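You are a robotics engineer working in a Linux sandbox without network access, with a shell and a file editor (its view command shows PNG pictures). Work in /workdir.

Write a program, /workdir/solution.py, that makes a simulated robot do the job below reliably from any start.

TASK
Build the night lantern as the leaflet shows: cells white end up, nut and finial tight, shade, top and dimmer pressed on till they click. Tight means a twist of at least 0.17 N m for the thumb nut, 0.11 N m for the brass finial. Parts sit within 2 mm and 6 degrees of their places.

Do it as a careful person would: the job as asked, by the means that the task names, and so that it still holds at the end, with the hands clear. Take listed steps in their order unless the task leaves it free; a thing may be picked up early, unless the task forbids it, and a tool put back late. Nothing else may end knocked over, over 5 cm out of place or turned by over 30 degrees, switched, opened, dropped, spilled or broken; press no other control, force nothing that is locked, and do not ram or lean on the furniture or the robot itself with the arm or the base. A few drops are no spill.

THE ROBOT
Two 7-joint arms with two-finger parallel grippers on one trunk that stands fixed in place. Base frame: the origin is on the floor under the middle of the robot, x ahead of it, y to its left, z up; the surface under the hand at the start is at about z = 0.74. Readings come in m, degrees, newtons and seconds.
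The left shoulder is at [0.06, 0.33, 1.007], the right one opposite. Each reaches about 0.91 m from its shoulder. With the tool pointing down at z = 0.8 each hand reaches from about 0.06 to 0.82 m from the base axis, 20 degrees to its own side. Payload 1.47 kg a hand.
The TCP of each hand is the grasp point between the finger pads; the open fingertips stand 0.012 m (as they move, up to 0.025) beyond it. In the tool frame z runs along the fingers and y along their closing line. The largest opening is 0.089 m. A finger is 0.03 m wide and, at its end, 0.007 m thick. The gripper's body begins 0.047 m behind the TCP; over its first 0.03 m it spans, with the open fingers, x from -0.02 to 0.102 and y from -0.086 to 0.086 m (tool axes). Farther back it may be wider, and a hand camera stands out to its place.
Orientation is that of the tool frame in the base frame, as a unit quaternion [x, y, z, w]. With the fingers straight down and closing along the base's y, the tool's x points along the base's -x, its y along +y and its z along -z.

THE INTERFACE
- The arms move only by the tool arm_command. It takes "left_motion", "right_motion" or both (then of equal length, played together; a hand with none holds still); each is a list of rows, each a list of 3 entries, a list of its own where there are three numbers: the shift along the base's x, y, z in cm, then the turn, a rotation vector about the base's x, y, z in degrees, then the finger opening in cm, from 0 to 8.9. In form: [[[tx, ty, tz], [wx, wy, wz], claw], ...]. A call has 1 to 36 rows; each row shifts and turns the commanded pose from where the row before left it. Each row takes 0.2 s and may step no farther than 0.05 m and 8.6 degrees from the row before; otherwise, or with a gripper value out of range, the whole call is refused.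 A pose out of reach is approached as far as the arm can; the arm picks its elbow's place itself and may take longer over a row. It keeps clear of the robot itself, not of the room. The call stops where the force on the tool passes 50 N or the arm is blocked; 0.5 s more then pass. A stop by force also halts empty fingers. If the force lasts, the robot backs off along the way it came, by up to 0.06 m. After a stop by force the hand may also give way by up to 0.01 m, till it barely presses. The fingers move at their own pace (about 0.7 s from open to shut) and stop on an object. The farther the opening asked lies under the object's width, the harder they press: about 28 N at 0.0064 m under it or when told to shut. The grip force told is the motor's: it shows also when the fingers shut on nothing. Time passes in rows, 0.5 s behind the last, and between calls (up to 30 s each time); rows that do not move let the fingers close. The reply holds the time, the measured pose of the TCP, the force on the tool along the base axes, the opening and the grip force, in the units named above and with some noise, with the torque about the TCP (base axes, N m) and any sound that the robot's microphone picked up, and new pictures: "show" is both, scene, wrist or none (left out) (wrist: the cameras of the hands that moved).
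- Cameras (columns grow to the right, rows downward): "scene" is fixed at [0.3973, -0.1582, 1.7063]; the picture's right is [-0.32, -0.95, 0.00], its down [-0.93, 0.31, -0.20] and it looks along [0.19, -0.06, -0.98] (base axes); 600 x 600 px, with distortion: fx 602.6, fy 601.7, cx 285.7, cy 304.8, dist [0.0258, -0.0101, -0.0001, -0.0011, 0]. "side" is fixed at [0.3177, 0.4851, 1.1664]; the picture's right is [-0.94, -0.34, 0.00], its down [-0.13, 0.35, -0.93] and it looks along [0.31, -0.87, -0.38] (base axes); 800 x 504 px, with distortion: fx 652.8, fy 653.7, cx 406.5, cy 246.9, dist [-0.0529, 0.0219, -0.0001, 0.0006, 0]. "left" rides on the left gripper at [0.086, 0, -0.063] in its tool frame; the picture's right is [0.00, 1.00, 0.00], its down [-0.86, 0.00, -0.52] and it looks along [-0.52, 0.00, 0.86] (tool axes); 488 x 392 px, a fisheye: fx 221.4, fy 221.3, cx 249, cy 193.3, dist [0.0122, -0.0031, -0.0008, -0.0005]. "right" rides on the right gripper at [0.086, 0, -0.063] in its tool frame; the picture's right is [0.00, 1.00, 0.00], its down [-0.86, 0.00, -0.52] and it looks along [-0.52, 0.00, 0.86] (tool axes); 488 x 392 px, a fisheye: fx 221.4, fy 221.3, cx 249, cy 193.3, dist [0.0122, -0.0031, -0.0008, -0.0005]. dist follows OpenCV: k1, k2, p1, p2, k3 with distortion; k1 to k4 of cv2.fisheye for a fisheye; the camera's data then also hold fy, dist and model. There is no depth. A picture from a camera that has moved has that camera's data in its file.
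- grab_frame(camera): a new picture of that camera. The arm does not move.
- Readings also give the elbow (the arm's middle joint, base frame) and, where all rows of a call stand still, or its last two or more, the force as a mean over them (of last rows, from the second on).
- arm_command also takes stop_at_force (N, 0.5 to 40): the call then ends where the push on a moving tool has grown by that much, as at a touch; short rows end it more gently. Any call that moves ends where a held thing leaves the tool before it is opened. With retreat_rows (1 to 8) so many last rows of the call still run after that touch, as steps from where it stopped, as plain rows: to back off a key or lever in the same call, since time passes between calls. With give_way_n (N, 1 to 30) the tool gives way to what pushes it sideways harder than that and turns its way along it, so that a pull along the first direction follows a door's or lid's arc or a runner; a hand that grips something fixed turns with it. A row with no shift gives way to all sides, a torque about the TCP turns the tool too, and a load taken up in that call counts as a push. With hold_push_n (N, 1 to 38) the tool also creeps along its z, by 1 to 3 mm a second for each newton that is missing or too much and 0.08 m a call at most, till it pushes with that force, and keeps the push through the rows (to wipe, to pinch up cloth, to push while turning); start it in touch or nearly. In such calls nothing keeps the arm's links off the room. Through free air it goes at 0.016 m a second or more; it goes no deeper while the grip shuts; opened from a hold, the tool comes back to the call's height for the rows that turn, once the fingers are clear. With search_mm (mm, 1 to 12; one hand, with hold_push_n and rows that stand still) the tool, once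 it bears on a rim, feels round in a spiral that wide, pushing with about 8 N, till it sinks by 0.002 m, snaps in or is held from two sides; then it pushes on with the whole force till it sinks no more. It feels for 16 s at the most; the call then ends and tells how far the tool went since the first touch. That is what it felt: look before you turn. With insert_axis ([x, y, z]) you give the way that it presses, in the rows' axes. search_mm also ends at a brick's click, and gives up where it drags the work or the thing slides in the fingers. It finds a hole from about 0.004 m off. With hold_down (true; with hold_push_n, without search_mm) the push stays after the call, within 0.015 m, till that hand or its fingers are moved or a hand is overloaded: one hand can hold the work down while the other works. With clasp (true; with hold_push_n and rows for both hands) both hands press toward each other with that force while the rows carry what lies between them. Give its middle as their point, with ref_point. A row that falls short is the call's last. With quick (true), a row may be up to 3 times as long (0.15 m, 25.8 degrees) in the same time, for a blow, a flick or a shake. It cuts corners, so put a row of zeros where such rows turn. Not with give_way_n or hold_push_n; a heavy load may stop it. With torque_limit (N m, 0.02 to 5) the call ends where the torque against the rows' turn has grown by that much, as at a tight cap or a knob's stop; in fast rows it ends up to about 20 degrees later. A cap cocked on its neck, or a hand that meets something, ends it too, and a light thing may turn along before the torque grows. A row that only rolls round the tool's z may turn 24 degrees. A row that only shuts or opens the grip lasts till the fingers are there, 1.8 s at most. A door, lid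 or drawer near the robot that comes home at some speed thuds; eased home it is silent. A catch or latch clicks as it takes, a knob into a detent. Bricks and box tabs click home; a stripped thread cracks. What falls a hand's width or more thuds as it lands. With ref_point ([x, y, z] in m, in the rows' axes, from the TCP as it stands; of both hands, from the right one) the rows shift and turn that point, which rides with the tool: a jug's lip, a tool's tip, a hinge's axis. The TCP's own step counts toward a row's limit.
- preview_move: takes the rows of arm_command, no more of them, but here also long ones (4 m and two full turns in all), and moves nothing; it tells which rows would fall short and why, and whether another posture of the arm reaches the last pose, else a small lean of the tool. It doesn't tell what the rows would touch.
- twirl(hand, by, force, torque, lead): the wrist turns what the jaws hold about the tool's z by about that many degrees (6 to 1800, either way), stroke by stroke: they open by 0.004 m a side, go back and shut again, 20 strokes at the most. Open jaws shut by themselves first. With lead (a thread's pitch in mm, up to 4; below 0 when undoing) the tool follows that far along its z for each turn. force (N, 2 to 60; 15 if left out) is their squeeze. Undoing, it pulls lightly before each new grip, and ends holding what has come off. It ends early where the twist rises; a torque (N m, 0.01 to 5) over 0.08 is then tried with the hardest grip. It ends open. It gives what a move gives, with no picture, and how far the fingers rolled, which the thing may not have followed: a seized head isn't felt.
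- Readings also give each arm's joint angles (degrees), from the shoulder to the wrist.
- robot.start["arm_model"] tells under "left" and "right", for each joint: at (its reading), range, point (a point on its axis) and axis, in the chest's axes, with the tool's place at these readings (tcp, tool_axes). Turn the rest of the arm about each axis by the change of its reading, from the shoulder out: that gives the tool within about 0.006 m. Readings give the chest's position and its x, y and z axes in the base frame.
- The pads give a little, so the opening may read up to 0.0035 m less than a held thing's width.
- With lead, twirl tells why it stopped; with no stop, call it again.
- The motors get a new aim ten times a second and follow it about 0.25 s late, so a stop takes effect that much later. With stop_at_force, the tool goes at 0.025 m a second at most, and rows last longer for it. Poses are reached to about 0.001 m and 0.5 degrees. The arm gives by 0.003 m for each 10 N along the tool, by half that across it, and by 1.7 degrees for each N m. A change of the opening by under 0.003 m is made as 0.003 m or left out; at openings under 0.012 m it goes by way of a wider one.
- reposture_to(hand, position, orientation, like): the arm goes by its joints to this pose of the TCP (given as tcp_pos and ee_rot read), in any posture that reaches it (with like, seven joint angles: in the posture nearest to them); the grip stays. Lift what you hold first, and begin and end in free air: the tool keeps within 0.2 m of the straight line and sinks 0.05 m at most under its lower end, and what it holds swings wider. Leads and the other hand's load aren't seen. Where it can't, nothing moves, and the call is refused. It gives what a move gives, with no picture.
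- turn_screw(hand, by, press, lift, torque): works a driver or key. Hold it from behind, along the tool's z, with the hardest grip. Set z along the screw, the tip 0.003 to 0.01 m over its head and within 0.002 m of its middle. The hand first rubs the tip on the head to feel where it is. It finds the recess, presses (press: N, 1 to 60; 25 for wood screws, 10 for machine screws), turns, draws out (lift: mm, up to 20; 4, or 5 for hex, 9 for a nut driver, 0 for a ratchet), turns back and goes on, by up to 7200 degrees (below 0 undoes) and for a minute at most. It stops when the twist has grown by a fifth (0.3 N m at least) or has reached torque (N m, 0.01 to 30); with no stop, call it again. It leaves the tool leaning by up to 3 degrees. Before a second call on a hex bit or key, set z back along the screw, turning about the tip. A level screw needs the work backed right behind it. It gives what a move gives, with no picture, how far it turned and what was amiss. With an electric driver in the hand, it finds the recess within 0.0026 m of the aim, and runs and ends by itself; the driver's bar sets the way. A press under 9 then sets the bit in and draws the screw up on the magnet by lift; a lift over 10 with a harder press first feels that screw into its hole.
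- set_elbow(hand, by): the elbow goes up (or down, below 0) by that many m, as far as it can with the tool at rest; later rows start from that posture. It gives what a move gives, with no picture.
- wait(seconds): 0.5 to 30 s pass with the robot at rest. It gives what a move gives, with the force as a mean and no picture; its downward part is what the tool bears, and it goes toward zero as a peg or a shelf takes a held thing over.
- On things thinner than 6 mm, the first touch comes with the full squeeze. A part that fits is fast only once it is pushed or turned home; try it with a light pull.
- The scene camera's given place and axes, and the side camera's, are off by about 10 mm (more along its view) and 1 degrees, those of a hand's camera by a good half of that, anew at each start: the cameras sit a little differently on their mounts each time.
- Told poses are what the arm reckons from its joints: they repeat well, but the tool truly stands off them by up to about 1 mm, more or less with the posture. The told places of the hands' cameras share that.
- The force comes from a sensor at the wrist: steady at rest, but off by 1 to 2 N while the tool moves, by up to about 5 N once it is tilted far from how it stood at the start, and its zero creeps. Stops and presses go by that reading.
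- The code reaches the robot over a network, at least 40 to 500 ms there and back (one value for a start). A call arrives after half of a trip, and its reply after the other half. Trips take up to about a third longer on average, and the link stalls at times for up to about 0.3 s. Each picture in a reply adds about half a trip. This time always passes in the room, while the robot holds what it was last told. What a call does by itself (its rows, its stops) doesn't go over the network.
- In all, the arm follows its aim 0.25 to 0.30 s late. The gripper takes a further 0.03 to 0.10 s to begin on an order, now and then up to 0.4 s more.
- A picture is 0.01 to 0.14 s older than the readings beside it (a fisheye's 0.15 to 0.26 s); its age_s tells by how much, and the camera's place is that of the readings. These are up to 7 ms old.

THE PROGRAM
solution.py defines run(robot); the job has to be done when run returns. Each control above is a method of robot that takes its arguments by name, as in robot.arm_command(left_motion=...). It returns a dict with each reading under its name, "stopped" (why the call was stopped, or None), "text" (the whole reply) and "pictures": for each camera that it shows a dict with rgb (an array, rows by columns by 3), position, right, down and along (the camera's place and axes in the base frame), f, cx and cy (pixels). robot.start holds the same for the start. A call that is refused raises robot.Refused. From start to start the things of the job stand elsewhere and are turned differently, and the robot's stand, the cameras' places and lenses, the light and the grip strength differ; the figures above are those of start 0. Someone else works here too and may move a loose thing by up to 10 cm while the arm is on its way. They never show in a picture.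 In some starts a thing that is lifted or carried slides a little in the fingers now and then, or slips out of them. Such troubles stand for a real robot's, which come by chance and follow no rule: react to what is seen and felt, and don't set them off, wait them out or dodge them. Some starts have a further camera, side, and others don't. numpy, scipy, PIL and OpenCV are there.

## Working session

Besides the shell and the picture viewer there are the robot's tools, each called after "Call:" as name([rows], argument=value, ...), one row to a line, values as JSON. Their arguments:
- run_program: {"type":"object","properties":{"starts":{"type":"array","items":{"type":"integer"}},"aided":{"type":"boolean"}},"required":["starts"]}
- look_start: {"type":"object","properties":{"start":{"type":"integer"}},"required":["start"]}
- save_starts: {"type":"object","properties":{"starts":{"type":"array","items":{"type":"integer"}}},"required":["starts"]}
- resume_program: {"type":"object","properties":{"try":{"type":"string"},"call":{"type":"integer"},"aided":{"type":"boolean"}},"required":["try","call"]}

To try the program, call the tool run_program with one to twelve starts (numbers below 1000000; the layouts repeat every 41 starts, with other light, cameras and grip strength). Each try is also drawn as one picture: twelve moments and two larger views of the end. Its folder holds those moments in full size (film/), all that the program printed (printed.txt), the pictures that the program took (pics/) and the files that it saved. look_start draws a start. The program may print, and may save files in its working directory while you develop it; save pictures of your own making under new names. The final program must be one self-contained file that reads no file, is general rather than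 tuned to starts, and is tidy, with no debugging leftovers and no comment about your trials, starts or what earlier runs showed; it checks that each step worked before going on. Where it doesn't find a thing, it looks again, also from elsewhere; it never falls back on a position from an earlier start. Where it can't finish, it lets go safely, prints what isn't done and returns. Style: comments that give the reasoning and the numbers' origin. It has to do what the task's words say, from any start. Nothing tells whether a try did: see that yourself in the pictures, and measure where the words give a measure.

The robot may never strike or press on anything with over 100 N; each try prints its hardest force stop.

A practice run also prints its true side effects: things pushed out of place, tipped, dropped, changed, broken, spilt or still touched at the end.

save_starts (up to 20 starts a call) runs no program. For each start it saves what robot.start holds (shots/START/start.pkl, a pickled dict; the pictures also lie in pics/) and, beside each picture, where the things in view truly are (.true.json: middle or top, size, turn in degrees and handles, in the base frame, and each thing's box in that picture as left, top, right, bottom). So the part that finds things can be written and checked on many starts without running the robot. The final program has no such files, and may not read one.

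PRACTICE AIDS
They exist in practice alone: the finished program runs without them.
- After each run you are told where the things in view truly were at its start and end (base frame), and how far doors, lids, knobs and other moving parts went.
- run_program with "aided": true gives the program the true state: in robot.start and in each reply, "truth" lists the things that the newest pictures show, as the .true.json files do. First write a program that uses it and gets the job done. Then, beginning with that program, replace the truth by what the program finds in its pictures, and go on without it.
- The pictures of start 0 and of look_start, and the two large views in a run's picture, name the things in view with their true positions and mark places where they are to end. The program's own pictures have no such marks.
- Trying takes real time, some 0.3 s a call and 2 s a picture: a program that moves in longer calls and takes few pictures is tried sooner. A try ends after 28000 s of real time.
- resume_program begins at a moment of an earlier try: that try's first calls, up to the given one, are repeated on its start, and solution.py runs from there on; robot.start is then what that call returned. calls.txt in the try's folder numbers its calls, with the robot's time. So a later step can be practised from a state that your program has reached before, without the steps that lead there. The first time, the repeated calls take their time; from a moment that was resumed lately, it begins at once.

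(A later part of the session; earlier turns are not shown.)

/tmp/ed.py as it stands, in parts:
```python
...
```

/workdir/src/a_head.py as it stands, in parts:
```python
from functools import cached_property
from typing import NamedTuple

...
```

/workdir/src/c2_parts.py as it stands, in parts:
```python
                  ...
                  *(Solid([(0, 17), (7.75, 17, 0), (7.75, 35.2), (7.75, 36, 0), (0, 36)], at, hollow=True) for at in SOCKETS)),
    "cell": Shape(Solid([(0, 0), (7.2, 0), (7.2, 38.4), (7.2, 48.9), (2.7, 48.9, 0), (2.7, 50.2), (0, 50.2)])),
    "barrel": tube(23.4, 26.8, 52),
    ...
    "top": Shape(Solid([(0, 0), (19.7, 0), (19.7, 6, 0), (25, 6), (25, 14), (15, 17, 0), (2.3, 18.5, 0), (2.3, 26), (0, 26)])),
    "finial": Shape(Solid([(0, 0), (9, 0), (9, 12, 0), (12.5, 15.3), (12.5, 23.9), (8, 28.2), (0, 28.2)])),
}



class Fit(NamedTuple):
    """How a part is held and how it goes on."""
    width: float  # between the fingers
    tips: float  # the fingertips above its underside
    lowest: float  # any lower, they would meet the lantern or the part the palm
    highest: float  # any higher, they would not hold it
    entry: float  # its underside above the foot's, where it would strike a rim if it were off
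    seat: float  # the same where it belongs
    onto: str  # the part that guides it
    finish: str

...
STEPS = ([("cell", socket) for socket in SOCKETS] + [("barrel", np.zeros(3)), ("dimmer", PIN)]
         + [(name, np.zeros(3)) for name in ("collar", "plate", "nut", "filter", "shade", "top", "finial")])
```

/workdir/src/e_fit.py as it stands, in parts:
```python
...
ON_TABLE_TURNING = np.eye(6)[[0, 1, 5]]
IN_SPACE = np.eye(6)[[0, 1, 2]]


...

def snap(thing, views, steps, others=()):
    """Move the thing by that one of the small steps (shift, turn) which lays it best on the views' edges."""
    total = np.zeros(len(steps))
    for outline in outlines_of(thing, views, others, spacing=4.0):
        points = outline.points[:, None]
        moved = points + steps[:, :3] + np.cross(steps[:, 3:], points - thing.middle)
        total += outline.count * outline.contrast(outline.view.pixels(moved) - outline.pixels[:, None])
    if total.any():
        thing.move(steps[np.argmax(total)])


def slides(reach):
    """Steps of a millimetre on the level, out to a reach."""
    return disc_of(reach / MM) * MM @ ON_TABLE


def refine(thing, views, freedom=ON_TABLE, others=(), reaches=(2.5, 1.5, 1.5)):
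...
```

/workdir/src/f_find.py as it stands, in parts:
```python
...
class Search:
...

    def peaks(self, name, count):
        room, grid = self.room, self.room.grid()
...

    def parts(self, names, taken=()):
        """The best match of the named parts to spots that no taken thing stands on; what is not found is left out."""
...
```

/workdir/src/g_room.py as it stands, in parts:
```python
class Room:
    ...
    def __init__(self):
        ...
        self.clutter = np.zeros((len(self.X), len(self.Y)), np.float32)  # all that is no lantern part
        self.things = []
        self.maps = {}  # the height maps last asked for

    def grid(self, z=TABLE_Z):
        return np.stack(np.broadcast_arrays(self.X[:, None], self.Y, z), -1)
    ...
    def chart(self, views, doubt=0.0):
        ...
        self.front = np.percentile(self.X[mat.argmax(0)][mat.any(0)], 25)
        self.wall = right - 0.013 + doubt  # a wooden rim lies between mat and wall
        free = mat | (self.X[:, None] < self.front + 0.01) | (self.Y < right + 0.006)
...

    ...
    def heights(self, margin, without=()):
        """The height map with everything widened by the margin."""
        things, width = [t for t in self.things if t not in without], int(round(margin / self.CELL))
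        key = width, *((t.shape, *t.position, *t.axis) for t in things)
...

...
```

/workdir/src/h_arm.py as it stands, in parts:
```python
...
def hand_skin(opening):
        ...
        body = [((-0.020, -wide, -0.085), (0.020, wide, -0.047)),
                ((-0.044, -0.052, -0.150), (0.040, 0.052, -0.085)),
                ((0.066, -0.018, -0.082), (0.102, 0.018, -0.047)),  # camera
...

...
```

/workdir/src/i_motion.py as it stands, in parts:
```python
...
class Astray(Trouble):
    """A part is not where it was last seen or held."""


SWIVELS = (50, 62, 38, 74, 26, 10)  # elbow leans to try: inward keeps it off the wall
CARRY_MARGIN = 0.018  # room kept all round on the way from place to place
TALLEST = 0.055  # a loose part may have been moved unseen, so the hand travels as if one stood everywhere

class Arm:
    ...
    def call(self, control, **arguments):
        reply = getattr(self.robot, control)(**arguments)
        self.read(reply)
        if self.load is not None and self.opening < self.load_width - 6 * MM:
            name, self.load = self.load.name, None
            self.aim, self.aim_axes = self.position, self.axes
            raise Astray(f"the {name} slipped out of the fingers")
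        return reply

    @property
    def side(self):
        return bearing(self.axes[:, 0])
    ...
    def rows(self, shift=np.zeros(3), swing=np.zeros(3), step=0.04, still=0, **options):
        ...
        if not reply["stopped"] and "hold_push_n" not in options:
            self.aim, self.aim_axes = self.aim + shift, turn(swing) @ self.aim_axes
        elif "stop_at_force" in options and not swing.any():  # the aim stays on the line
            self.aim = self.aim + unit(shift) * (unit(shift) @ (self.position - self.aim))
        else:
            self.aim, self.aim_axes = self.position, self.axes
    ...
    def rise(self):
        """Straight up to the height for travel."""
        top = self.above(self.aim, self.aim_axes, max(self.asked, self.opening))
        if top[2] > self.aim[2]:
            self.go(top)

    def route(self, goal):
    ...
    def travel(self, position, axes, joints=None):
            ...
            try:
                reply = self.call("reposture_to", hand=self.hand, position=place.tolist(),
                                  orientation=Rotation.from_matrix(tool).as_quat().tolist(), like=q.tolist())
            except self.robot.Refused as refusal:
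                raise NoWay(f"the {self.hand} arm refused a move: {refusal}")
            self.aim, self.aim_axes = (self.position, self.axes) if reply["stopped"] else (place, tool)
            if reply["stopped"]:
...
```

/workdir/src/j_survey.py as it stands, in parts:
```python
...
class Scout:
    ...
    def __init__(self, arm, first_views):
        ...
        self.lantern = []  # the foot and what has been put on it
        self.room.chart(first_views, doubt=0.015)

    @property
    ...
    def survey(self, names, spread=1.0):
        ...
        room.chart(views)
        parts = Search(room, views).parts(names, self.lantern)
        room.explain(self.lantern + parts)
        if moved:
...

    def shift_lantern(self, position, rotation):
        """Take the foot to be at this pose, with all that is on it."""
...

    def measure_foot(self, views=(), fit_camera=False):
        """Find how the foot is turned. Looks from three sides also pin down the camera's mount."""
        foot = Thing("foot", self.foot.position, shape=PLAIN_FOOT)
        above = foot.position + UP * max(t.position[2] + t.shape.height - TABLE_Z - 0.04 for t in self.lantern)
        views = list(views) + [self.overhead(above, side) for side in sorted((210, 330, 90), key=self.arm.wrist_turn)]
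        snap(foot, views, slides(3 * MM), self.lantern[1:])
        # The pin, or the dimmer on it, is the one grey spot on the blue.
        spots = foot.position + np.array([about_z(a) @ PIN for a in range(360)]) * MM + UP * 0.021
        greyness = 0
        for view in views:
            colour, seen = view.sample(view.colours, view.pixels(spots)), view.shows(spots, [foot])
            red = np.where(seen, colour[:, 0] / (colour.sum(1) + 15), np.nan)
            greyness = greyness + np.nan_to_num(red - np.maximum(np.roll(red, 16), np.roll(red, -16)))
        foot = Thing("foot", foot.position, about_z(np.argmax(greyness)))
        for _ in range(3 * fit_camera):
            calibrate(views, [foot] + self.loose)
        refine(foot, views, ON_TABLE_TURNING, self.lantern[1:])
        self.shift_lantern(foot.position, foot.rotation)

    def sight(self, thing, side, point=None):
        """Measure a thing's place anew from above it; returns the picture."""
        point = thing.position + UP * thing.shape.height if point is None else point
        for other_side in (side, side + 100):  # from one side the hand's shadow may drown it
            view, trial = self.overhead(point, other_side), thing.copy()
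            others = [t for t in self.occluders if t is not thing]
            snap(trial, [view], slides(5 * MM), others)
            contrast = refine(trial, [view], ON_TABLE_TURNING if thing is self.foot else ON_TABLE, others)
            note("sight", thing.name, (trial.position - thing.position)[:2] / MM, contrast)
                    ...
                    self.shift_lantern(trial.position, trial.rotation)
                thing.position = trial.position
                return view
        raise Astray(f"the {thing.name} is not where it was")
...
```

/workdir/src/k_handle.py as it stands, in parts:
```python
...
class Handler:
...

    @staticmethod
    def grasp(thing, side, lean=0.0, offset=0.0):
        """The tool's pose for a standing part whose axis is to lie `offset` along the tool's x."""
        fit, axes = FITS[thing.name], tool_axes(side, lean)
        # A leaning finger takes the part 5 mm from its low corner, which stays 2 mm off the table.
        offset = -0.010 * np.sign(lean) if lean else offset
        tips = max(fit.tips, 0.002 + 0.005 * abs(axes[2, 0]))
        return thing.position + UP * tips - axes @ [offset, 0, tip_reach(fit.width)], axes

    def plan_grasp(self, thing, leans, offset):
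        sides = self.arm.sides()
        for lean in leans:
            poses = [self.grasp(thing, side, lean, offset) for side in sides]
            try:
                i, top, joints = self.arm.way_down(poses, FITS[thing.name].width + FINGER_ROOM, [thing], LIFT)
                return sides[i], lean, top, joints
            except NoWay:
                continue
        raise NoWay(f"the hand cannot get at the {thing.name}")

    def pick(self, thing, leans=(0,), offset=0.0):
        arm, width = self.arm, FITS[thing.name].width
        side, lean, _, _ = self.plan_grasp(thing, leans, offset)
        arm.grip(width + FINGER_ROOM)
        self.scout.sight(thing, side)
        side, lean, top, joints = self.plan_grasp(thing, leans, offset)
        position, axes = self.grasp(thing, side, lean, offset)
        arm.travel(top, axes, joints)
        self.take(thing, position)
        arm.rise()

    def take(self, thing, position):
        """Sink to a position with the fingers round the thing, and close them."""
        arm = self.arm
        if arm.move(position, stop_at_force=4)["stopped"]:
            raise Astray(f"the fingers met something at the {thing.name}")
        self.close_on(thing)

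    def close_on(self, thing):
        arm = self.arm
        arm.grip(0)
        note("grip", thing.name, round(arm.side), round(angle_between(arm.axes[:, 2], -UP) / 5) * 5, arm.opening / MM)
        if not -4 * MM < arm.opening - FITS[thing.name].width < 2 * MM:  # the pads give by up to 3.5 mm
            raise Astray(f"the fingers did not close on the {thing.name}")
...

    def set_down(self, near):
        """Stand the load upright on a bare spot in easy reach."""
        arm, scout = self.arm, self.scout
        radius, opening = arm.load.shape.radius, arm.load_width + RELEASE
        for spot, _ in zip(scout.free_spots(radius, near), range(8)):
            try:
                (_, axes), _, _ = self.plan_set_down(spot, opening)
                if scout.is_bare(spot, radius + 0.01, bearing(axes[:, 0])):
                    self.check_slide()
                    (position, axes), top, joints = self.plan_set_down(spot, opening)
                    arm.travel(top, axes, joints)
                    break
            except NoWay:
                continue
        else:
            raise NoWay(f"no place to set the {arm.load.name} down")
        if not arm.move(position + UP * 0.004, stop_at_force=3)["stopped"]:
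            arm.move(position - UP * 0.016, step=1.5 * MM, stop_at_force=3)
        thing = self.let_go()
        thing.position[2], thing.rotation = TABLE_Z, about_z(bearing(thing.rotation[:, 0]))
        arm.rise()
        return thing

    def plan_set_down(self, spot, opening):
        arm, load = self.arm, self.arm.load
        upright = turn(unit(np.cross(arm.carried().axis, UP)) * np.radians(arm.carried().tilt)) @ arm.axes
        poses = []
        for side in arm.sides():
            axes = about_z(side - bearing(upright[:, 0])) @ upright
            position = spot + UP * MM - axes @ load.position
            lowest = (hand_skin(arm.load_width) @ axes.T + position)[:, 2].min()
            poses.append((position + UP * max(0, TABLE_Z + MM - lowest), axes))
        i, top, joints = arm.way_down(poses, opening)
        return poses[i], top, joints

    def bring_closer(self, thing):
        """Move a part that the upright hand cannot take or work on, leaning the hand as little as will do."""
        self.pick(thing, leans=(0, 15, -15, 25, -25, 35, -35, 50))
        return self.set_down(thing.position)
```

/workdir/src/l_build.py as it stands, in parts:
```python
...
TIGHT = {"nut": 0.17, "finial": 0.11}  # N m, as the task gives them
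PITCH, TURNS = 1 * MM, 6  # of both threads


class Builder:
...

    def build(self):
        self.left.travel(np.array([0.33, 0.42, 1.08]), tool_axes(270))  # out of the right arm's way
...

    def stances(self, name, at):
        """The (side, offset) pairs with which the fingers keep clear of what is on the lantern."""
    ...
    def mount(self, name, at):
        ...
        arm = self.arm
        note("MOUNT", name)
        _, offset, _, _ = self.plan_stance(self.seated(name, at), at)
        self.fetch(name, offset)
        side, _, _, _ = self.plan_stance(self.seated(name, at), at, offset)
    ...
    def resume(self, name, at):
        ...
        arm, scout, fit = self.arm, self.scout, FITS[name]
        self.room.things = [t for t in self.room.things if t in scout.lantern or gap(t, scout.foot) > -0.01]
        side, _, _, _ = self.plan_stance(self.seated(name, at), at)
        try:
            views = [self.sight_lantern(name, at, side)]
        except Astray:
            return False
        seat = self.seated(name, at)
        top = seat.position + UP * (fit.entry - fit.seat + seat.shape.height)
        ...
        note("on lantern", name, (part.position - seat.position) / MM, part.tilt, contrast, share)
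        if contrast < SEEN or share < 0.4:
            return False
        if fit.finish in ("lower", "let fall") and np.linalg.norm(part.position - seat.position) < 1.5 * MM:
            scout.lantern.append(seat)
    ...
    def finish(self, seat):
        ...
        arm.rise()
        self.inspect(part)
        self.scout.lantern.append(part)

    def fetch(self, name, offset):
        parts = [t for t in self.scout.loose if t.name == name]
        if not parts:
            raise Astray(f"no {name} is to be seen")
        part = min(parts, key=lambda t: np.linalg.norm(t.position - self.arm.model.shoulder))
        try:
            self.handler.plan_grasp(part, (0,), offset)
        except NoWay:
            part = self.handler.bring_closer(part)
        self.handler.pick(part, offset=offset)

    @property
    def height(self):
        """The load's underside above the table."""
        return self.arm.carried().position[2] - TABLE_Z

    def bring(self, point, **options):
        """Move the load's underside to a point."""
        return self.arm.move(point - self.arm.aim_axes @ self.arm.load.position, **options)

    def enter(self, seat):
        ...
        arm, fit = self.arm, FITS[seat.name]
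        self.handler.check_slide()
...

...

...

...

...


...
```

View /workdir/view/a.png

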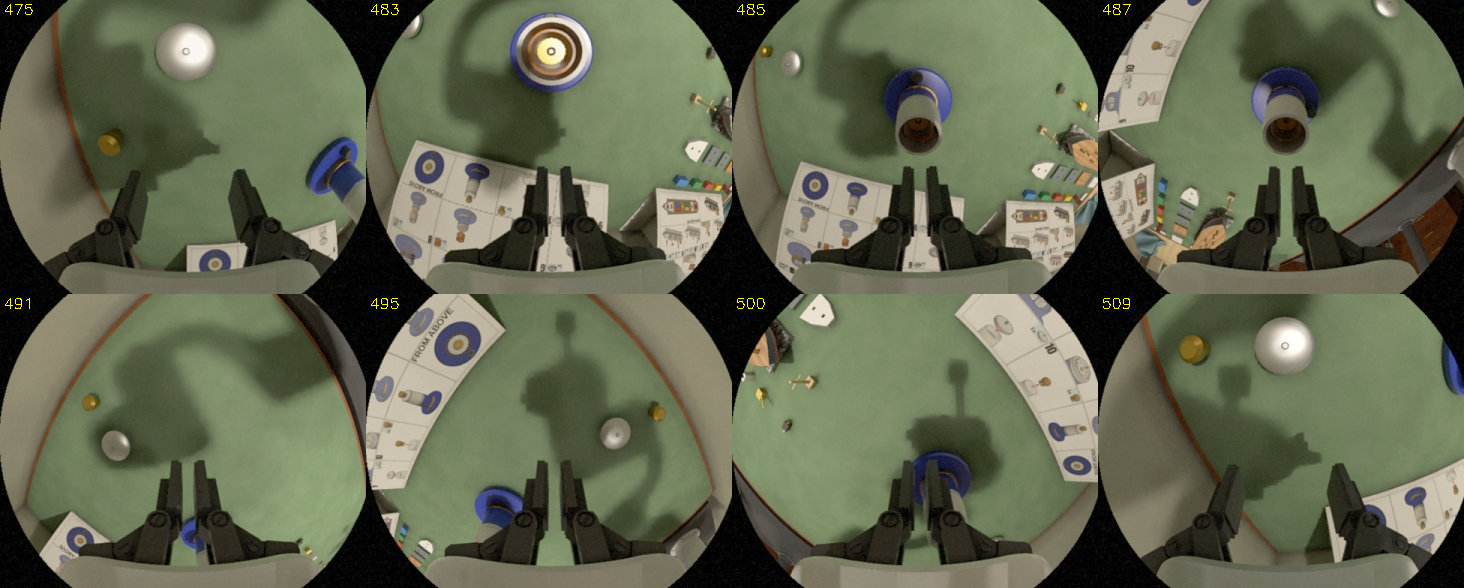

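```bash
cd /workdir; cp -r src /tmp/src_017; cat > /tmp/e1.py <<'E'
exec(open('/tmp/ed.py').read())
# --- the hand's back, as felt
sub('src/h_arm.py',"((-0.044, -0.052, -0.150), (0.040, 0.052, -0.085)),","((-0.060, -0.052, -0.150), (0.040, 0.052, -0.085)),  # housing")
# --- marks on the foot, rest poses
sub('src/c2_parts.py','''    "cell": Shape(''','''    "pin": Shape(Solid([(0, 0), (2.4, 0, 0), (2.4, 6.5), (0, 6.5)])),
    "socket": Shape(Solid([(7.75, 0, 0), (7.75, 0.1)])),  # its rim alone
    "cell": Shape(''')
sub('src/c2_parts.py','''(8, 28.2), (0, 28.2)])),
}

''','''(8, 28.2), (0, 28.2)])),
}
# How far a part's axis can lean when it has fallen and come to rest, from the faces of its hull.
# The plain tubes are the same both ways up.
RESTS = {"cell": (90,), "barrel": (90,), "dimmer": (90, 180), "collar": (90,), "plate": (180,), "nut": (48, 90, 180),
         "filter": (90,), "shade": (93.5, 180), "top": (152,), "finial": (77, 90, 180)}


def resting(name, spot, tilt, toward):
    """A part on the table with its middle over the spot and its axis leaning toward a bearing."""
    thing = Thing(name, spot, about_z(toward) @ turn([0, np.radians(tilt), 0]))
    thing.position += spot - thing.middle
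    thing.position[2] += TABLE_Z - thing.placed(thing.shape.skin)[:, 2].min()
    return thing
''')
sub('src/c2_parts.py','''"shade", "top", "finial")])
''','''"shade", "top", "finial")])

''')
sub('src/e_fit.py',"IN_SPACE = np.eye(6)[[0, 1, 2]]\n","")
# --- room: things that may be there
sub('src/g_room.py',"        self.things = []\n","        self.things = []\n        self.unsure = []  # what may be there and has not been looked at yet\n        self.nearer = 0.0  # by how much the wall was felt to be nearer than it looks\n")
sub('src/g_room.py',"right - 0.013 + doubt  #","right - 0.013 + doubt + self.nearer  #")
sub('src/g_room.py',"for t in self.things if t not in without], int","for t in self.things + self.unsure if t not in without], int")
# --- arm: aim follows the reading where they part
sub('src/i_motion.py','''            self.aim, self.aim_axes = self.aim + shift, turn(swing) @ self.aim_axes
''','''            self.aim, self.aim_axes = self.aim + shift, turn(swing) @ self.aim_axes
            if np.linalg.norm(self.aim - self.position) > 2.5 * MM:  # a push before had left the true aim elsewhere
                self.aim = self.position
''')
sub('src/i_motion.py','''        top = self.above(self.aim, self.aim_axes, max(self.asked, self.opening))
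        if top[2] > self.aim[2]:
            self.go(top)
''','''        for _ in range(2):  # the first move after a push falls short
            top = self.above(self.aim, self.aim_axes, max(self.asked, self.opening))
            if top[2] > self.aim[2] + 2.5 * MM:
                self.go(top)
''')
# --- foot's turn by edges
cut('src/j_survey.py','    def measure_foot','    def sight','''    def measure_foot(self, views=(), fit_camera=False):
        """Find how the foot is turned. Looks from three sides also pin down the camera's mount."""
        foot = Thing("foot", self.foot.position, shape=PLAIN_FOOT)
        above = foot.position + UP * max(t.position[2] + t.shape.height - TABLE_Z - 0.04 for t in self.lantern)
        close = [self.overhead(above, side) for side in sorted((210, 330, 90), key=self.arm.wrist_turn)]
        views, on_axis = list(views) + close, [t for t in self.lantern[1:] if t.name not in ("cell", "dimmer")]
        snap(foot, views, slides(3 * MM), self.lantern[1:])
        refine(foot, views, ON_TABLE, self.lantern[1:])
        # The sockets tell the turn but for a third of a circle, and the pin tells which third.
        marks = [("pin", PIN * MM + UP * 0.016)] + [("socket", at * MM + UP * 0.0352) for at in SOCKETS]
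        marks += [(t.name, self.foot.local(t.position)) for t in self.lantern[1:] if t not in on_axis]

        def match(degrees):
            turned = (Thing(name, foot.position + about_z(degrees) @ at) for name, at in marks)
            return sum(outline.contrast(disc_of(1.5)).max() / (3 if mark.name in ("socket", "cell") else 1)
                       for mark in turned for outline in outlines_of(mark, close, on_axis))
        foot = Thing("foot", foot.position, about_z(max(range(0, 360, 2), key=match)))
        for _ in range(3 * fit_camera):
            calibrate(views, [foot] + self.loose)
        refine(foot, views, ON_TABLE_TURNING, self.lantern[1:])
        note("foot", foot.position / MM, bearing(foot.rotation[:, 0]))
        self.shift_lantern(foot.position, foot.rotation)

''')
E
python3 /tmp/e1.py; cat dev/fake.py
```

```text
"""kinematic stand-in for the robot: tests planning and logic only"""
import sys; sys.path.insert(0,'/workdir/dev')
import lib
from lib import *
import time,copy
def base_clutter():
    try: return pickle.load(open('/tmp/clutter.pkl','rb'))
    except Exception:
        s,st,views,mount=load_views('/workdir/runs/016_start16',8); T=things_of(truth(s))
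        for slack in(0.02,0.008,0,0): calibrate(views,T,slack)
        room=Room(); room.chart(views); room.explain(T); r=(room.clutter,room.front,room.wall,origin(s)); pickle.dump(r,open('/tmp/clutter.pkl','wb')); return r
def origin(s):
    T={t['name']:t['centre'] for t in truth(s)}
    return np.array(T['anchor winch'][:2]) if 'anchor winch' in T else np.array(T['foremast'][:2])-[0.1,0]
class Fake:
    class Refused(Exception): pass
    def __init__(self,s):
        self.start=start(s); self.s=s; self.state={k:v for k,v in self.start.items() if k!='pictures'}; self.t=0; self.log=[]; self.turned=0; self.last={'time_s':0}
    def reply(self,stopped=None,text=''):
        self.log.append(0); self.last={'time_s':self.t}; return dict(self.state,stopped=stopped,text=text,right_moment=0,pictures=self.start['pictures'])
    def set(self,h,q,p,R):
        self.state.update({h+'_tcp_pos':p,h+'_ee_rot':Rotation.from_matrix(R).as_quat(),h+'_joint angles':q})
    def reposture_to(self,hand,position,orientation,like):
        self.t+=1.5+np.abs(np.array(like)-self.state[hand+'_joint angles']).max()/70
        self.set(hand,np.array(like),np.array(position),Rotation.from_quat(orientation).as_matrix()); return self.reply()
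    def arm_command(self,right_motion,show=None,stop_at_force=None,hold_push_n=None,torque_limit=None):
        arm=self.b.arm; p,R,q=arm.position.copy(),arm.axes,arm.joints; stopped=None; text=''
        assert 1<=len(right_motion)<=36
        for sh,w,c in right_motion:
            assert np.linalg.norm(sh)<=5 and (np.linalg.norm(w)<=8.6 or np.linalg.norm(w)<=24 and not any(sh)) and 0<=c<=8.9001
            p=p+np.array(sh)/100; R=turn(np.radians(w))@R; self.t+=max(0.2,np.linalg.norm(sh)/2.5 if stop_at_force else 0)
            if arm.load is not None:
                f=FITS[arm.load.name]; under=p+R@arm.load.position; on=arm.load.name!='foot' and np.linalg.norm((under-self.b.scout.foot.position)[:2])<0.05
                floor=TABLE_Z+(f.seat+{'press':0.0014,'screw':0.006}.get(f.finish,0) if on else 0)
                if stop_at_force and sh[2]<0 and under[2]<floor: p[2]+=floor-under[2]; stopped='touch'
                if stop_at_force and sh[2]>0 and f.finish=='screw' and on: stopped='touch'; self.turned=0
                if torque_limit:
                    self.turned+=np.linalg.norm(w)
                    if self.turned>2160+(70 if torque_limit>0.12 else 0): stopped='torque'
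                if hold_push_n and hold_push_n>=18: text='snap'
            q=arm.model.follow(q,p,R,2)[-1]
            if not arm.model.within(q,3) and not 28<q[3]<166 or np.linalg.norm(arm.model.forward(q)[2]-p)>0.002: print('   SHORT',q,p)
            if stopped: break
        self.t+=0.8; self.set('right',q,p,R)
        if c>0: self.state['right_gripper_width']=c/100
        elif arm.load is None:
            tip=p+R[:,2]*0.022; near=[t for t in self.b.room.things if np.linalg.norm((t.position-tip)[:2])<0.03 and (t not in self.b.scout.lantern or len(self.b.scout.lantern)==1)]
            self.state['right_gripper_width']=FITS[near[0].name if near else self.b.to_do[0]].width
        return self.reply(stopped,text)
def fake_survey(self,names,spread=1.0):
    if self.lantern: print('   resurvey'); self.tour(spread); return
    s=self.arm.robot.s; clutter,front,wall,o=base_clutter(); d=origin(s)-o
    self.room.clutter=cv2.warpAffine(clutter,np.float32([[1,0,round(d[1]/0.002)],[0,1,round(d[0]/0.002)]]),clutter.shape[::-1],flags=cv2.INTER_NEAREST,borderMode=cv2.BORDER_REPLICATE)
    self.room.maps={}; self.room.front,self.room.wall=front+d[0],true_wall(s)+0.003
    T=things_of(truth(s)); self.room.things=T; self.lantern=[t for t in T if t.name=='foot']; self.tour(spread); self.measure_foot()
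def fake_measure(self,views=(),fit_camera=False):
    for side in sorted((210,330,90),key=self.arm.wrist_turn): self.overhead(self.foot.position+UP*0.047,side)
Scout.survey=fake_survey; Scout.measure_foot=fake_measure
lib.coat_share=lambda *a: 0; lib.snap=lambda *a,**k: None; lib.refine=lambda *a,**k: 0.3
_bare=Scout.is_bare; Scout.is_bare=lambda self,spot,radius,side: bool(self.overhead(spot+UP*0.04,side))
Arm.view_in=lambda self,reply: View(reply['pictures'][self.hand],self.mount,(self.position,self.axes,self.opening)) if 'arm_model' in reply and 'stopped' not in reply or not self.robot.log else 1
_over=Scout.overhead
def over(self,point,side):
    v=_over(self,point,side); eye=self.arm.position+self.arm.axes@CAMERA; off=np.linalg.norm((eye-point)[:2])
    if off>0.02: events.append(f'oblique {off*1e3:.0f}')
    return v
Scout.overhead=over
def note(*a):
    if a[0]=='grip' and (a[3] or a[1]=='foot'): events.append(f'{a[1]} lean {a[3]}')
    if a[0]=='stroke': strokes.append(round(a[1]))
lib.note=note
def trial(s):
    global events,strokes
    events=[];strokes=[]; rb=Fake(s); t0=time.process_time(); b=rb.b=Builder(rb)
    try: b.build()
    except Trouble as e: print('   END',e)
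    print(s,'left',b.to_do,'calls',len(rb.log),'t',round(rb.t),'cpu',round(time.process_time()-t0,1),'strokes',len(strokes),events,flush=True)
if __name__=='__main__':
    for s in sys.argv[1:]: trial(int(s))
```

```bash
cd /workdir; cat > /tmp/e2.py <<'E'
exec(open('/tmp/ed.py').read())
# snap tells how well it fits
cut('src/e_fit.py','def snap','def slides','''def snap(thing, views, steps, others=()):
    """Move the thing by that one of the small steps (shift, turn) which lays it best on the views' edges.

    Returns their mean contrast there."""
    total, outlines = np.zeros(len(steps)), outlines_of(thing, views, others, spacing=4.0)
    if not outlines:
        return 0.0
    for outline in outlines:
        points = outline.points[:, None]
        moved = points + steps[:, :3] + np.cross(steps[:, 3:], points - thing.middle)
        total += outline.count * outline.contrast(outline.view.pixels(moved) - outline.pixels[:, None])
    thing.move(steps[np.argmax(total)])
    return float(total.max() / sum(outline.count for outline in outlines))


''')
cut('src/f_find.py','    def peaks','    def parts','''    def best_spots(self, likeness, radius, count, least):
        """The spots on the mat where a likeness peaks, with its values."""
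        room, grid = self.room, self.room.grid()
        likeness = likeness * (room.Y > room.wall - 0.02) * (room.X[:, None] > room.front) * room.apart(radius)
        for _ in range(count):
            best = np.unravel_index(np.argmax(likeness), likeness.shape)
            if likeness[best] < least:
                return
            yield grid[best], float(likeness[best])
            likeness[np.linalg.norm(grid - grid[best], axis=-1) < radius + 10 * MM] = 0

    def peaks(self, name, count):
        """Where the part may stand."""
        return [(Thing(name, spot), value) for spot, value in self.best_spots(self.likeness(name), SHAPES[name].radius, count, 0.15)]

    def blobs(self, name, count):
        """Where the part may lie, whichever way: patches of its tint that no known thing explains."""
        room, shape = self.room, SHAPES[name]
        tint = self.maps[0][..., list(TINTS).index(COATS[name][0])].copy()
        for thing in room.things:
            tint[np.linalg.norm((room.grid() - thing.middle)[..., :2], axis=-1) < thing.shape.radius + 6 * MM] = 0
        size = np.hypot(shape.radius, shape.height / 2)
        near, wide = (cv2.GaussianBlur(tint, (0, 0), share * size / room.CELL) for share in (0.5, 1.5))
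        return [spot for spot, _ in self.best_spots(near - 2 * wide, size, count, 0.02)]

''')
open('/workdir/src/f_find.py','a').write('''

def best_rest(name, spot, views, others):
    """The way of standing or lying near a spot that fits close pictures best, and its merit."""
    fits = []
    for tilt in (0, *RESTS[name]):
        part = resting(name, spot, tilt, 0)
        turns = np.arange(0, 360, np.degrees(2 * MM / part.bound)) if tilt % 180 else [0]  # its ends move by 2 mm
        poses = [resting(name, spot, tilt, toward) for toward in turns]
        poses.sort(key=lambda pose: -snap(pose, views, slides(10 * MM), others))
        for pose in poses[:6]:
            contrast = refine(pose, views, ON_TABLE_TURNING, others)
            fits.append((contrast * coat_share(pose, views, others) ** 0.5, pose))
    return max(fits, key=lambda fit: fit[0])
''')
sub('src/j_survey.py',"        self.room.chart(first_views, doubt=0.015)\n","        self.search = None  # the last tour's colour maps\n        self.dropped = False  # whether anything has fallen\n        self.room.chart(first_views, doubt=0.015)\n")
sub('src/j_survey.py','''        parts = Search(room, views).parts(names, self.lantern)
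''','''        self.search = Search(room, views)
        parts = self.search.parts(names, self.lantern)
        if self.dropped:  # from afar, a part that lies upside down would pass for a standing one
            parts = [p for p in parts if any(t.name == p.name and np.linalg.norm(t.position - p.position) < 3 * MM for t in self.loose)]
''')
sub('src/j_survey.py','''    def shift_lantern(''','''    def examine(self, name, spot):
        """Look at a spot from three sides; returns the merit of the part's best fit there, and that fit."""
        views = [self.view_from(spot + heading(side) * 0.06 + UP * 0.15, side + np.array([0, 30, -30]))
                 for side in sorted((210, 330, 90), key=self.arm.wrist_turn)]
        merit, part = best_rest(name, spot, views, self.room.things)
        note("examine", name, part.middle / MM, part.tilt, bearing(part.axis), merit)
        return merit, part

    def hunt(self, name, spots):
        """Find a part that the tour did not show standing at its old place."""
        fits = []
        for spot in spots:
            try:
                fits.append(self.examine(name, spot))
            except NoWay:
                continue
            if fits[-1][0] > 0.25:
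                break
        merit, part = max(fits, key=lambda fit: fit[0], default=(0, None))
        if merit < 0.12:
            raise Astray(f"the {name} is not to be seen")
        self.room.explain(self.room.things + [part])
        return part

    def shift_lantern(''')
sub('src/j_survey.py',"point = thing.position + UP * thing.shape.height if point is None else point","point = np.r_[thing.middle[:2], thing.placed(thing.shape.skin)[:, 2].max()] if point is None else point")
sub('src/j_survey.py',"ON_TABLE_TURNING if thing is self.foot else ON_TABLE, others)","ON_TABLE_TURNING, others)")
sub('src/j_survey.py',"                thing.position = trial.position\n","                thing.position, thing.rotation = trial.position, trial.rotation\n")

cut('src/k_handle.py','    @staticmethod','    def take','''    @staticmethod
    def grasp(thing, side, lean=0.0, offset=0.0):
        """The tool's pose that has the part's axis 4 mm behind the fingertips and `offset` along the tool's x."""
        fit, axes = FITS[thing.name], tool_axes(side, lean)
        point, (sine, cosine) = thing.placed(UP * (fit.tips + 0.004)), np.abs(axes[2, [0, 2]])
        room = point[2] - TABLE_Z - 0.002 - 0.004 * cosine  # the fingers stay 2 mm off the table
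        if lean:  # they take a low part near their low corner
            offset = -np.sign(lean) * np.clip(0.015 - room / sine, 0, 0.011)
        lift = max(0, (0.015 - abs(offset)) * sine - room)
        return point + UP * lift - axes @ [offset, 0, tip_reach(fit.width) - 0.004], axes

    @staticmethod
    def opening_for(thing):
        return FINGER_ROOM + (2 * thing.shape.radius if thing.tilt > 5 else FITS[thing.name].width)

    def plan_grasp(self, thing, leans, offset):
        for lean in leans:
            sides = self.arm.sides()
            if 5 < thing.tilt < 175:  # across its axis, and so that leaning the other way raises it
                sides = [bearing(thing.axis) + 180 * (lean > 0)]
            poses = [self.grasp(thing, side, lean, offset) for side in sides]
            try:
                i, top, joints = self.arm.way_down(poses, self.opening_for(thing), [thing], LIFT)
                return sides[i], lean, top, joints
            except NoWay:
                continue
        raise NoWay(f"the hand cannot get at the {thing.name}")

    def pick(self, thing, leans=(0,), offset=0.0):
        arm = self.arm
        side, lean, _, _ = self.plan_grasp(thing, leans, offset)
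        arm.grip(self.opening_for(thing))
        self.scout.sight(thing, side)
        side, lean, top, joints = self.plan_grasp(thing, leans, offset)
        position, axes = self.grasp(thing, side, lean, offset)
        arm.travel(top, axes, joints)
        self.take(thing, position)
        arm.rise()

''')
sub('src/k_handle.py','''            raise Astray(f"the fingers met''','''            if arm.force[1] > 2:  # a push from the wall's side
                self.room.nearer += 4 * MM
            raise Astray(f"the fingers met''')
sub('src/k_handle.py',"        if not -4 * MM < arm.opening - FITS[thing.name].width < 2 * MM:  # the pads","        if not FITS[thing.name].width - 4 * MM < arm.opening < 2 * thing.shape.radius + 2 * MM:  # the pads")
sub('src/k_handle.py','''        arm = self.arm
        thing, arm.load = arm.carried(), None
''','''        arm = self.arm
        if arm.force[2] > 2:  # or the hand would spring down
            arm.rows(still=5, hold_push_n=1)
        thing, arm.load = arm.carried(), None
''')
cut('src/k_handle.py','    def set_down',None,'''    def set_down(self, near):
        """Put the load on a bare spot in easy reach, as upright as the hand can lean."""
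        arm, scout = self.arm, self.scout
        radius, opening = arm.load.shape.radius, arm.load_width + RELEASE
        spots = [spot for spot, _ in zip(scout.free_spots(radius, near), range(10))]
        tilt = arm.carried().tilt
        for rest, spot in product(np.arange(max(0, tilt - 100), tilt + 1, 10), spots):
            try:
                (_, axes), _, _ = self.plan_set_down(spot, rest, opening)
                if scout.is_bare(spot, radius + 0.01, bearing(axes[:, 0])):
                    self.check_slide()
                    (position, axes), top, joints = self.plan_set_down(spot, rest, opening)
                    arm.travel(top, axes, joints)
                    break
            except NoWay:
                continue
        else:
            raise NoWay(f"no place to set the {arm.load.name} down")
        if not arm.move(position + UP * 0.004, stop_at_force=3)["stopped"]:
            arm.move(position - UP * 0.016, step=1.5 * MM, stop_at_force=3)
        thing = self.let_go()
        arm.rise()
        fall = thing.position[2] - TABLE_Z
        note("set down", thing.name, rest, fall / MM, round(angle_between(arm.axes[:, 2], -UP)))
        if rest > 5 or fall > 5 * MM:
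            self.room.things.remove(thing)
            return scout.hunt(thing.name, [np.r_[thing.middle[:2], TABLE_Z]])
        thing.position[2], thing.rotation = TABLE_Z, about_z(bearing(thing.rotation[:, 0]))
        return thing

    def plan_set_down(self, spot, tilt, opening):
        arm, load = self.arm, self.arm.load
        poses, raised = [], np.radians(self.load_tilt - tilt)
        return poses

    def bring_closer(self, thing):
        """Move a part that the upright hand cannot take or work on, leaning the hand as little as will do."""
        self.pick(thing, leans=(0, 15, -15, 25, -25, 35, -35, 50))
        return self.set_down(thing.position)

    def stand_up(self, thing):
        """Take a fallen part with the hand leaning one way, and put it down leaning the other."""
        self.pick(thing, leans=(-35, 60, -25, 50, -15, 35, 0, 15))
        return self.set_down(thing.position)
''')
E
python3 /tmp/e2.py
```

```text
(no output)
```

```bash
cd /workdir; cat > /tmp/e3.py <<'E'
exec(open('/tmp/ed.py').read())
sub('src/a_head.py',"from typing","from itertools import islice, product\nfrom typing")
sub('src/f_find.py',"*RESTS[name])","*RESTS.get(name, ()))")
cut('src/k_handle.py','    def set_down','    def bring_closer','''    def set_down(self, near):
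        """Put the load on a bare spot in easy reach, as upright as the hand can lean."""
        arm, scout = self.arm, self.scout
        radius, axis = arm.load.shape.radius, arm.load.axis
        upright = np.degrees(np.arctan2(axis[0], -axis[2]))  # the lean at which it would stand
        leans = [lean for lean in np.linspace(upright, 0, 1 + int(abs(upright) / 8)) if -41 < lean < 66]
        for lean, spot in product(leans, islice(scout.free_spots(radius, near), 10)):
            try:
                (_, axes), _, _ = self.plan_set_down(spot, lean)
                if scout.is_bare(spot, radius + 0.01, bearing(axes[:, 0])):
                    self.check_slide()
                    (position, axes), top, joints = self.plan_set_down(spot, lean)
                    arm.travel(top, axes, joints)
                    break
            except NoWay:
                continue
        else:
            raise NoWay(f"no place to set the {arm.load.name} down")
        if not arm.move(position + UP * 0.004, stop_at_force=3)["stopped"]:
            arm.move(position - UP * 0.016, step=1.5 * MM, stop_at_force=3)
        thing = self.let_go()
        fall = thing.position[2] - TABLE_Z
        note("set down", thing.name, lean, thing.tilt, fall / MM)
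        settled = thing.name == "foot" or thing.tilt < 5 and fall < 5 * MM
        if settled:
            thing.position[2], thing.rotation = TABLE_Z, about_z(bearing(thing.rotation[:, 0]))
        if thing.name == "foot":
            scout.lantern = [thing]
        arm.rise()
        if thing.name == "foot":
            scout.measure_foot()
        if settled:
            return thing
        self.room.things.remove(thing)
        return scout.hunt(thing.name, [np.r_[thing.middle[:2], TABLE_Z]])

    def plan_set_down(self, spot, lean):
        """The pose in which the load, or a leaning finger first, is about to touch the table, and the way to it."""
        arm, axes = self.arm, tool_axes(0, lean)
        lowest = (arm.skin(arm.load_width) @ axes[2]).min()
        if (arm.load.placed(arm.load.shape.skin) @ axes[2]).min() - lowest > 0.018:
            raise NoWay("it would fall too far")
        poses = []
        for side in arm.sides():
            axes = tool_axes(side, lean)
            poses.append((np.r_[(spot - axes @ arm.load.middle)[:2], TABLE_Z + MM - lowest], axes))
        i, top, joints = arm.way_down(poses, arm.load_width + RELEASE)
        return poses[i], top, joints

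''')
sub('src/i_motion.py','''        reply = getattr(self.robot, control)(**arguments)
''','''        try:
            reply = getattr(self.robot, control)(**arguments)
        except self.robot.Refused as refusal:
            raise NoWay(f"the {self.hand} arm refused a move: {refusal}")
''')
cut('src/i_motion.py','''            try:
                reply = self.call("reposture_to"''','''            self.aim, self.aim_axes = (self.position''','''            reply = self.call("reposture_to", hand=self.hand, position=place.tolist(),
                              orientation=Rotation.from_matrix(tool).as_quat().tolist(), like=q.tolist())
''')
sub('src/i_motion.py','''    """A part is not where it was last seen or held."""
''','''    """A part is not where it was last seen or held."""


class Dropped(Astray):
    """A part has slipped out of the fingers."""
''')
sub('src/i_motion.py','raise Astray(f"the {name} slipped','raise Dropped(f"the {name} slipped')

cut('src/l_build.py','    def build','    def stances','''    def missing(self, name):
        """Whether fewer such parts are known to be on the table than are still needed."""
        return sum(t.name == name for t in self.scout.loose) < self.to_do.count(name)

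    def build(self):
        scout, room = self.scout, self.room
        self.left.travel(np.array([0.33, 0.42, 1.08]), tool_axes(270))  # out of the right arm's way
        troubles, look_round = 0, True
        while self.to_do and troubles < PATIENCE:
            name, at = STEPS[self.done]
            try:
                self.clear_hand()
                if look_round:
                    scout.survey(self.to_do, spread=(1.0, 1.0, 0.6, 1.25)[troubles % 4])
                    note("survey", len(scout.loose), len(self.to_do), self.arm.mount / MM)
                    look_round = False
                if len(scout.lantern) == 1 and not scout.easy(scout.foot.position):
                    self.handler.bring_closer(scout.foot)  # the hand could not work all round it there
                if not (troubles and self.missing(name) and self.resume(name, at)):
                    self.mount(name, at)
                self.done, troubles = self.done + 1, 0
            except Trouble as trouble:
                print(f"{name}: {trouble}")
                troubles, look_round = troubles + 1, look_round or isinstance(trouble, Astray)
                scout.dropped |= isinstance(trouble, Dropped)
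                if scout.lantern:  # the part may be left on the lantern, as high as its rim
                    room.things = [t for t in room.things if t in scout.lantern or gap(t, scout.foot) > -0.01]
                    room.unsure = [Thing(name, scout.foot.placed(at * MM + UP * FITS[name].entry))]

    def clear_hand(self):
        """Get the hand empty and up to the height for travel, whatever it was doing."""
        arm = self.arm
        if arm.load is not None and arm.load.name != "foot" and gap(arm.carried(), self.scout.foot) < 0 and self.holds():
            self.room.things.remove(self.handler.let_go())  # pulling harder would lift the lantern
        if arm.load is None and arm.asked == 0:
            arm.grip(arm.opening + RELEASE)
        arm.rise()
        if arm.load is not None:
            self.handler.set_down(arm.position)

    def withdraw(self):
        """Leave the hand empty and well clear of everything."""
        arm = self.arm
        with suppress(Trouble):
            self.clear_hand()
        with suppress(Trouble):
            if arm.load is not None:  # no good place was found for it: put it down where it is
                arm.rows(-UP * (self.height + 0.01), step=5 * MM, stop_at_force=3)
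                self.handler.let_go()
                arm.rise()
        with suppress(Trouble):
            arm.travel(np.array([0.38, self.room.wall + 0.25, 1.05]), tool_axes(arm.side))

''')
sub('src/a_head.py',"from functools","from contextlib import suppress\nfrom functools")
sub('src/l_build.py',"PITCH, TURNS = 1 * MM, 6  # of both threads\n","PITCH, TURNS = 1 * MM, 6  # of both threads\nPATIENCE = 10  # troubles in a row with one part before the job is given up\n")
sub('src/l_build.py','''        note("MOUNT", name)
''','''        note("MOUNT", name)
        self.room.unsure = []
''')
sub('src/l_build.py','''        self.room.things = [t for t in self.room.things if t in scout.lantern or gap(t, scout.foot) > -0.01]
        side, _, _, _ = self.plan_stance(self.seated(name, at), at)
        try:
            views = [self.sight_lantern(name, at, side)]
        except Astray:
            return False
        seat''','''        side = self.stances(name, at)[0][0]
        views = [self.sight_lantern(name, at, side)]
        seat''')
sub('src/l_build.py','''        if contrast < SEEN or share < 0.4:
            return False
        if fit.finish in ("lower", "let fall") and np.linalg.norm(part.position - seat.position) < 1.5 * MM:''','''        self.room.unsure = []
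        if contrast < SEEN or share < 0.25:
            return False
        if fit.finish in LOOSE and np.linalg.norm(part.position - seat.position) < 2.5 * MM:''')
sub('src/l_build.py',"PATIENCE =",'LOOSE = ("lower", "let fall")  # parts that only lie in their places\nPATIENCE =')
sub('src/l_build.py','''        self.inspect(part)
''','''        if finish in LOOSE:  # the others have clicked or got tight
            self.inspect(part)
''')
cut('src/l_build.py','    def fetch','    @property\n    def height','''    def fetch(self, name, offset):
        scout, handler = self.scout, self.handler
        if self.missing(name):
            part = scout.hunt(name, scout.search.blobs(name, 4))
        else:
            part = min((t for t in scout.loose if t.name == name), key=lambda t: np.linalg.norm(t.position - self.arm.model.shoulder))
        for _ in range(4):  # from upside down it takes two turns, and it may topple again
            if part.tilt > 5:
                part = handler.stand_up(part)
                continue
            try:
                handler.plan_grasp(part, (0,), offset)
            except NoWay:
                part = handler.bring_closer(part)
            else:
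                return handler.pick(part, offset=offset)
        raise Trouble("it cannot be taken upright")

''')
cut('src/l_build.py','    def enter','    def lower','''    def enter(self, seat):
        """Get the load past the rim that it has to clear."""
        arm, fit = self.arm, FITS[seat.name]
        self.handler.check_slide()
        if not fit.lowest < arm.load.position[2] - tip_reach(fit.width) < fit.highest:
            raise Trouble("it has slid in the fingers")
        entry = seat.position + UP * (fit.entry - fit.seat)
        for x, y in PECKS:
            place = entry + arm.aim_axes @ [x * MM, y * MM, 0]
            if self.bring(place + UP * 0.005, stop_at_force=3)["stopped"]:
                raise Trouble("it met something on the way down")
            if self.bring(place - UP * 0.005, step=1 * MM, stop_at_force=2.5)["stopped"]:
                if seat.name == "dimmer" and not self.is_in(fit):
                    arm.rows(still=6, hold_push_n=8, search_mm=3)  # this push would tip a wider or taller part in the fingers
                else:
                    arm.rows(still=3, hold_push_n=3)  # a chamfer may still draw it in
            note("peck", x, y, (arm.carried().position - entry) / MM, arm.force)
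            if self.is_in(fit):
                return
            arm.go(arm.aim + UP * (fit.entry + 0.007 - self.height))
        raise Trouble("it does not go in")

    def is_in(self, fit):
        """A thread takes hold as soon as it is met; any other part has to sink past its rim."""
        return self.holds() if fit.finish == "screw" else self.height < fit.entry - 0.002

    def holds(self):
        """Whether the load resists a pull of 3.5 N; the foot weighs 8.6 N."""
        arm, before = self.arm, self.height
        for _ in range(20):  # the arm springs by 0.7 mm for each newton, and it may be pushing still
            arm.rows(UP * 1.5 * MM, still=2)
            if self.height > before + 2 * MM or arm.force[2] < -3.5:
                break
        note("pull", (self.height - before) / MM, self.height / MM, arm.force)
        return self.height < before + 2 * MM

''')
sub('src/l_build.py','''        arm.rows(still=3, hold_push_n=1)
        if not self.holds():''','''        if not self.holds():  # the click may have come earlier''')
cut('src/l_build.py','    def inspect',None,'''    def inspect(self, part):
        """Look whether a part that has been let go lies in its place."""
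        seen, view = part.copy(), self.arm.look()
        others = [t for t in self.room.things if t is not part]
        snap(seen, [view], np.arange(-4, 20)[:, None] * MM * np.eye(6)[2], others)
        contrast = refine(seen, [view], np.eye(6)[[2]], others)
        note("inspect", part.name, (seen.position - part.position)[2] / MM, contrast)
        if contrast < SEEN or seen.position[2] > part.position[2] + 3 * MM:
            raise Trouble("it does not lie in its place")


def run(robot):
    builder = Builder(robot)
    try:
        builder.build()
    except Trouble as trouble:
        print(trouble)
    finally:
        builder.withdraw()
    print(f"Not done: {', '.join(builder.to_do)}." if builder.to_do else "The lantern is built.")
''')
sub('dev/fake.py',"hold_push_n=None,torque_limit=None):","hold_push_n=None,torque_limit=None,search_mm=None):")
sub('dev/fake.py',"                if stop_at_force and sh[2]>0 and f.finish=='screw' and on: stopped='touch'; self.turned=0\n","                if sh[2]>0 and f.finish=='screw' and on: p[2]-=sh[2]/100; self.turned=0\n")
sub('dev/fake.py',"lib.snap=lambda *a,**k: None","lib.snap=lambda *a,**k: 0.3")
sub('dev/fake.py',"    try: b.build()\n","    try: b.build(); b.withdraw()\n")
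E
python3 /tmp/e3.py; export OMP_NUM_THREADS=1 OPENBLAS_NUM_THREADS=1; (python3 dev/fake.py 17 6 25 1 2 8 15 > /tmp/f1.txt 2>&1 &) ; python3 dev/fake.py 20 21 26 27 28 11 16 > /tmp/f2.txt 2>&1; sleep 20; cat /tmp/f1.txt /tmp/f2.txt
```

```text
17 left [] calls 440 t 776 cpu 26.8 strokes 15 ['cell lean 25', 'collar lean 15', 'shade lean 15']
6 left [] calls 416 t 719 cpu 24.4 strokes 16 ['foot lean 15']
25 left [] calls 412 t 703 cpu 20.4 strokes 16 ['foot lean 0']
plate: no free way for the right arm
plate: no free way for the right arm
plate: no free way for the right arm
plate: no free way for the right arm
plate: no free way for the right arm
plate: no free way for the right arm
plate: no free way for the right arm
plate: no free way for the right arm
plate: no free way for the right arm
plate: no free way for the right arm
1 left ['plate', 'nut', 'filter', 'shade', 'top', 'finial'] calls 186 t 317 cpu 90.8 strokes 0 ['collar lean 25']
20 left [] calls 416 t 723 cpu 26.0 strokes 16 ['collar lean 15', 'shade lean 15']
21 left [] calls 425 t 723 cpu 23.4 strokes 16 ['barrel lean 15', 'collar lean 25']
26 left [] calls 401 t 678 cpu 23.3 strokes 16 ['plate lean 25']
27 left [] calls 436 t 738 cpu 19.1 strokes 16 ['cell lean 25', 'dimmer lean 15', 'collar lean 15']
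28 left [] calls 412 t 703 cpu 24.2 strokes 16 ['collar lean 25']
11 left [] calls 391 t 676 cpu 23.0 strokes 15 []
16 left [] calls 394 t 690 cpu 22.2 strokes 15 []
```

```bash
cd /workdir; cat /tmp/f1.txt | tail -4; export OMP_NUM_THREADS=1 OPENBLAS_NUM_THREADS=1; cat > /tmp/dbg.py <<'E'
import sys; sys.path.insert(0,'/workdir/dev')
import fake,lib,traceback
from lib import *
_route=Arm.route
n=[0]
def route(self,goal):
    try: return _route(self,goal)
    except NoWay:
        print([f.name for f in traceback.extract_stack()[-6:-1]])
        for q in (self.joints,goal):
            _,_,p,a=self.model.forward(q); print(q,p,bearing(a[:,0]),a[2,0],self.spare(q,self.asked,CARRY_MARGIN))
        qs=np.linspace(self.joints,goal,15); print(np.array([self.spare(q,self.asked,CARRY_MARGIN) for q in qs])*1e3)
        print(self.room.wall,self.load and self.load.name)
        n[0]+=1
        if n[0]>=int(sys.argv[2]): raise SystemExit
        raise
Arm.route=route
fake.trial(int(sys.argv[1]))
E
python3 /tmp/dbg.py 1 3
```

```text
plate: no free way for the right arm
plate: no free way for the right arm
1 left ['plate', 'nut', 'filter', 'shade', 'top', 'finial'] calls 186 t 317 cpu 90.8 strokes 0 ['collar lean 25']
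2 left [] calls 440 t 752 cpu 28.5 strokes 16 ['barrel lean 15', 'oblique 30', 'collar lean 35', 'shade lean 15']
['build', 'mount', 'fetch', 'pick', 'travel']
[-123.14  -58.85  117.39   79.83   52.71   72.77  -39.35] [ 0.66 -0.14  0.83] 29.999992541323095 1.4507614847474905e-07 0.0019999821739325567
[ 22.13  67.36 -10.95  33.51  10.28  79.67 -13.99] [ 0.74 -0.1   0.84] 30.00009046395202 -0.00013841696115577567 0.0063640323473926445
[  2.    87.    87.    87.    87.    76.03  29.88  -7.05 -30.89 -39.64 -33.03 -12.19  20.82  63.42   6.36]
-0.497 None
plate: no free way for the right arm
['build', 'mount', 'fetch', 'pick', 'travel']
[-123.14  -58.85  117.39   79.83   52.71   72.77  -39.35] [ 0.66 -0.14  0.83] 29.999992541323095 1.4507614847474905e-07 0.0019999821739325567
[ 22.13  67.36 -10.95  33.51  10.28  79.67 -13.99] [ 0.74 -0.1   0.84] 30.00009046395202 -0.00013841696115577567 0.0063640323473926445
[  2.    87.    87.    87.    87.    76.03  29.88  -7.05 -30.89 -39.64 -33.03 -12.19  20.82  63.42   6.36]
-0.497 None
plate: no free way for the right arm
['build', 'mount', 'fetch', 'pick', 'travel']
[-123.14  -58.85  117.39   79.83   52.71   72.77  -39.35] [ 0.66 -0.14  0.83] 29.999992541323095 1.4507614847474905e-07 0.0019999821739325567
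[ 22.13  67.36 -10.95  33.51  10.28  79.67 -13.99] [ 0.74 -0.1   0.84] 30.00009046395202 -0.00013841696115577567 0.0063640323473926445
[  2.    87.    87.    87.    87.    76.03  29.88  -7.05 -30.89 -39.64 -33.03 -12.19  20.82  63.42   6.36]
-0.497 None
```

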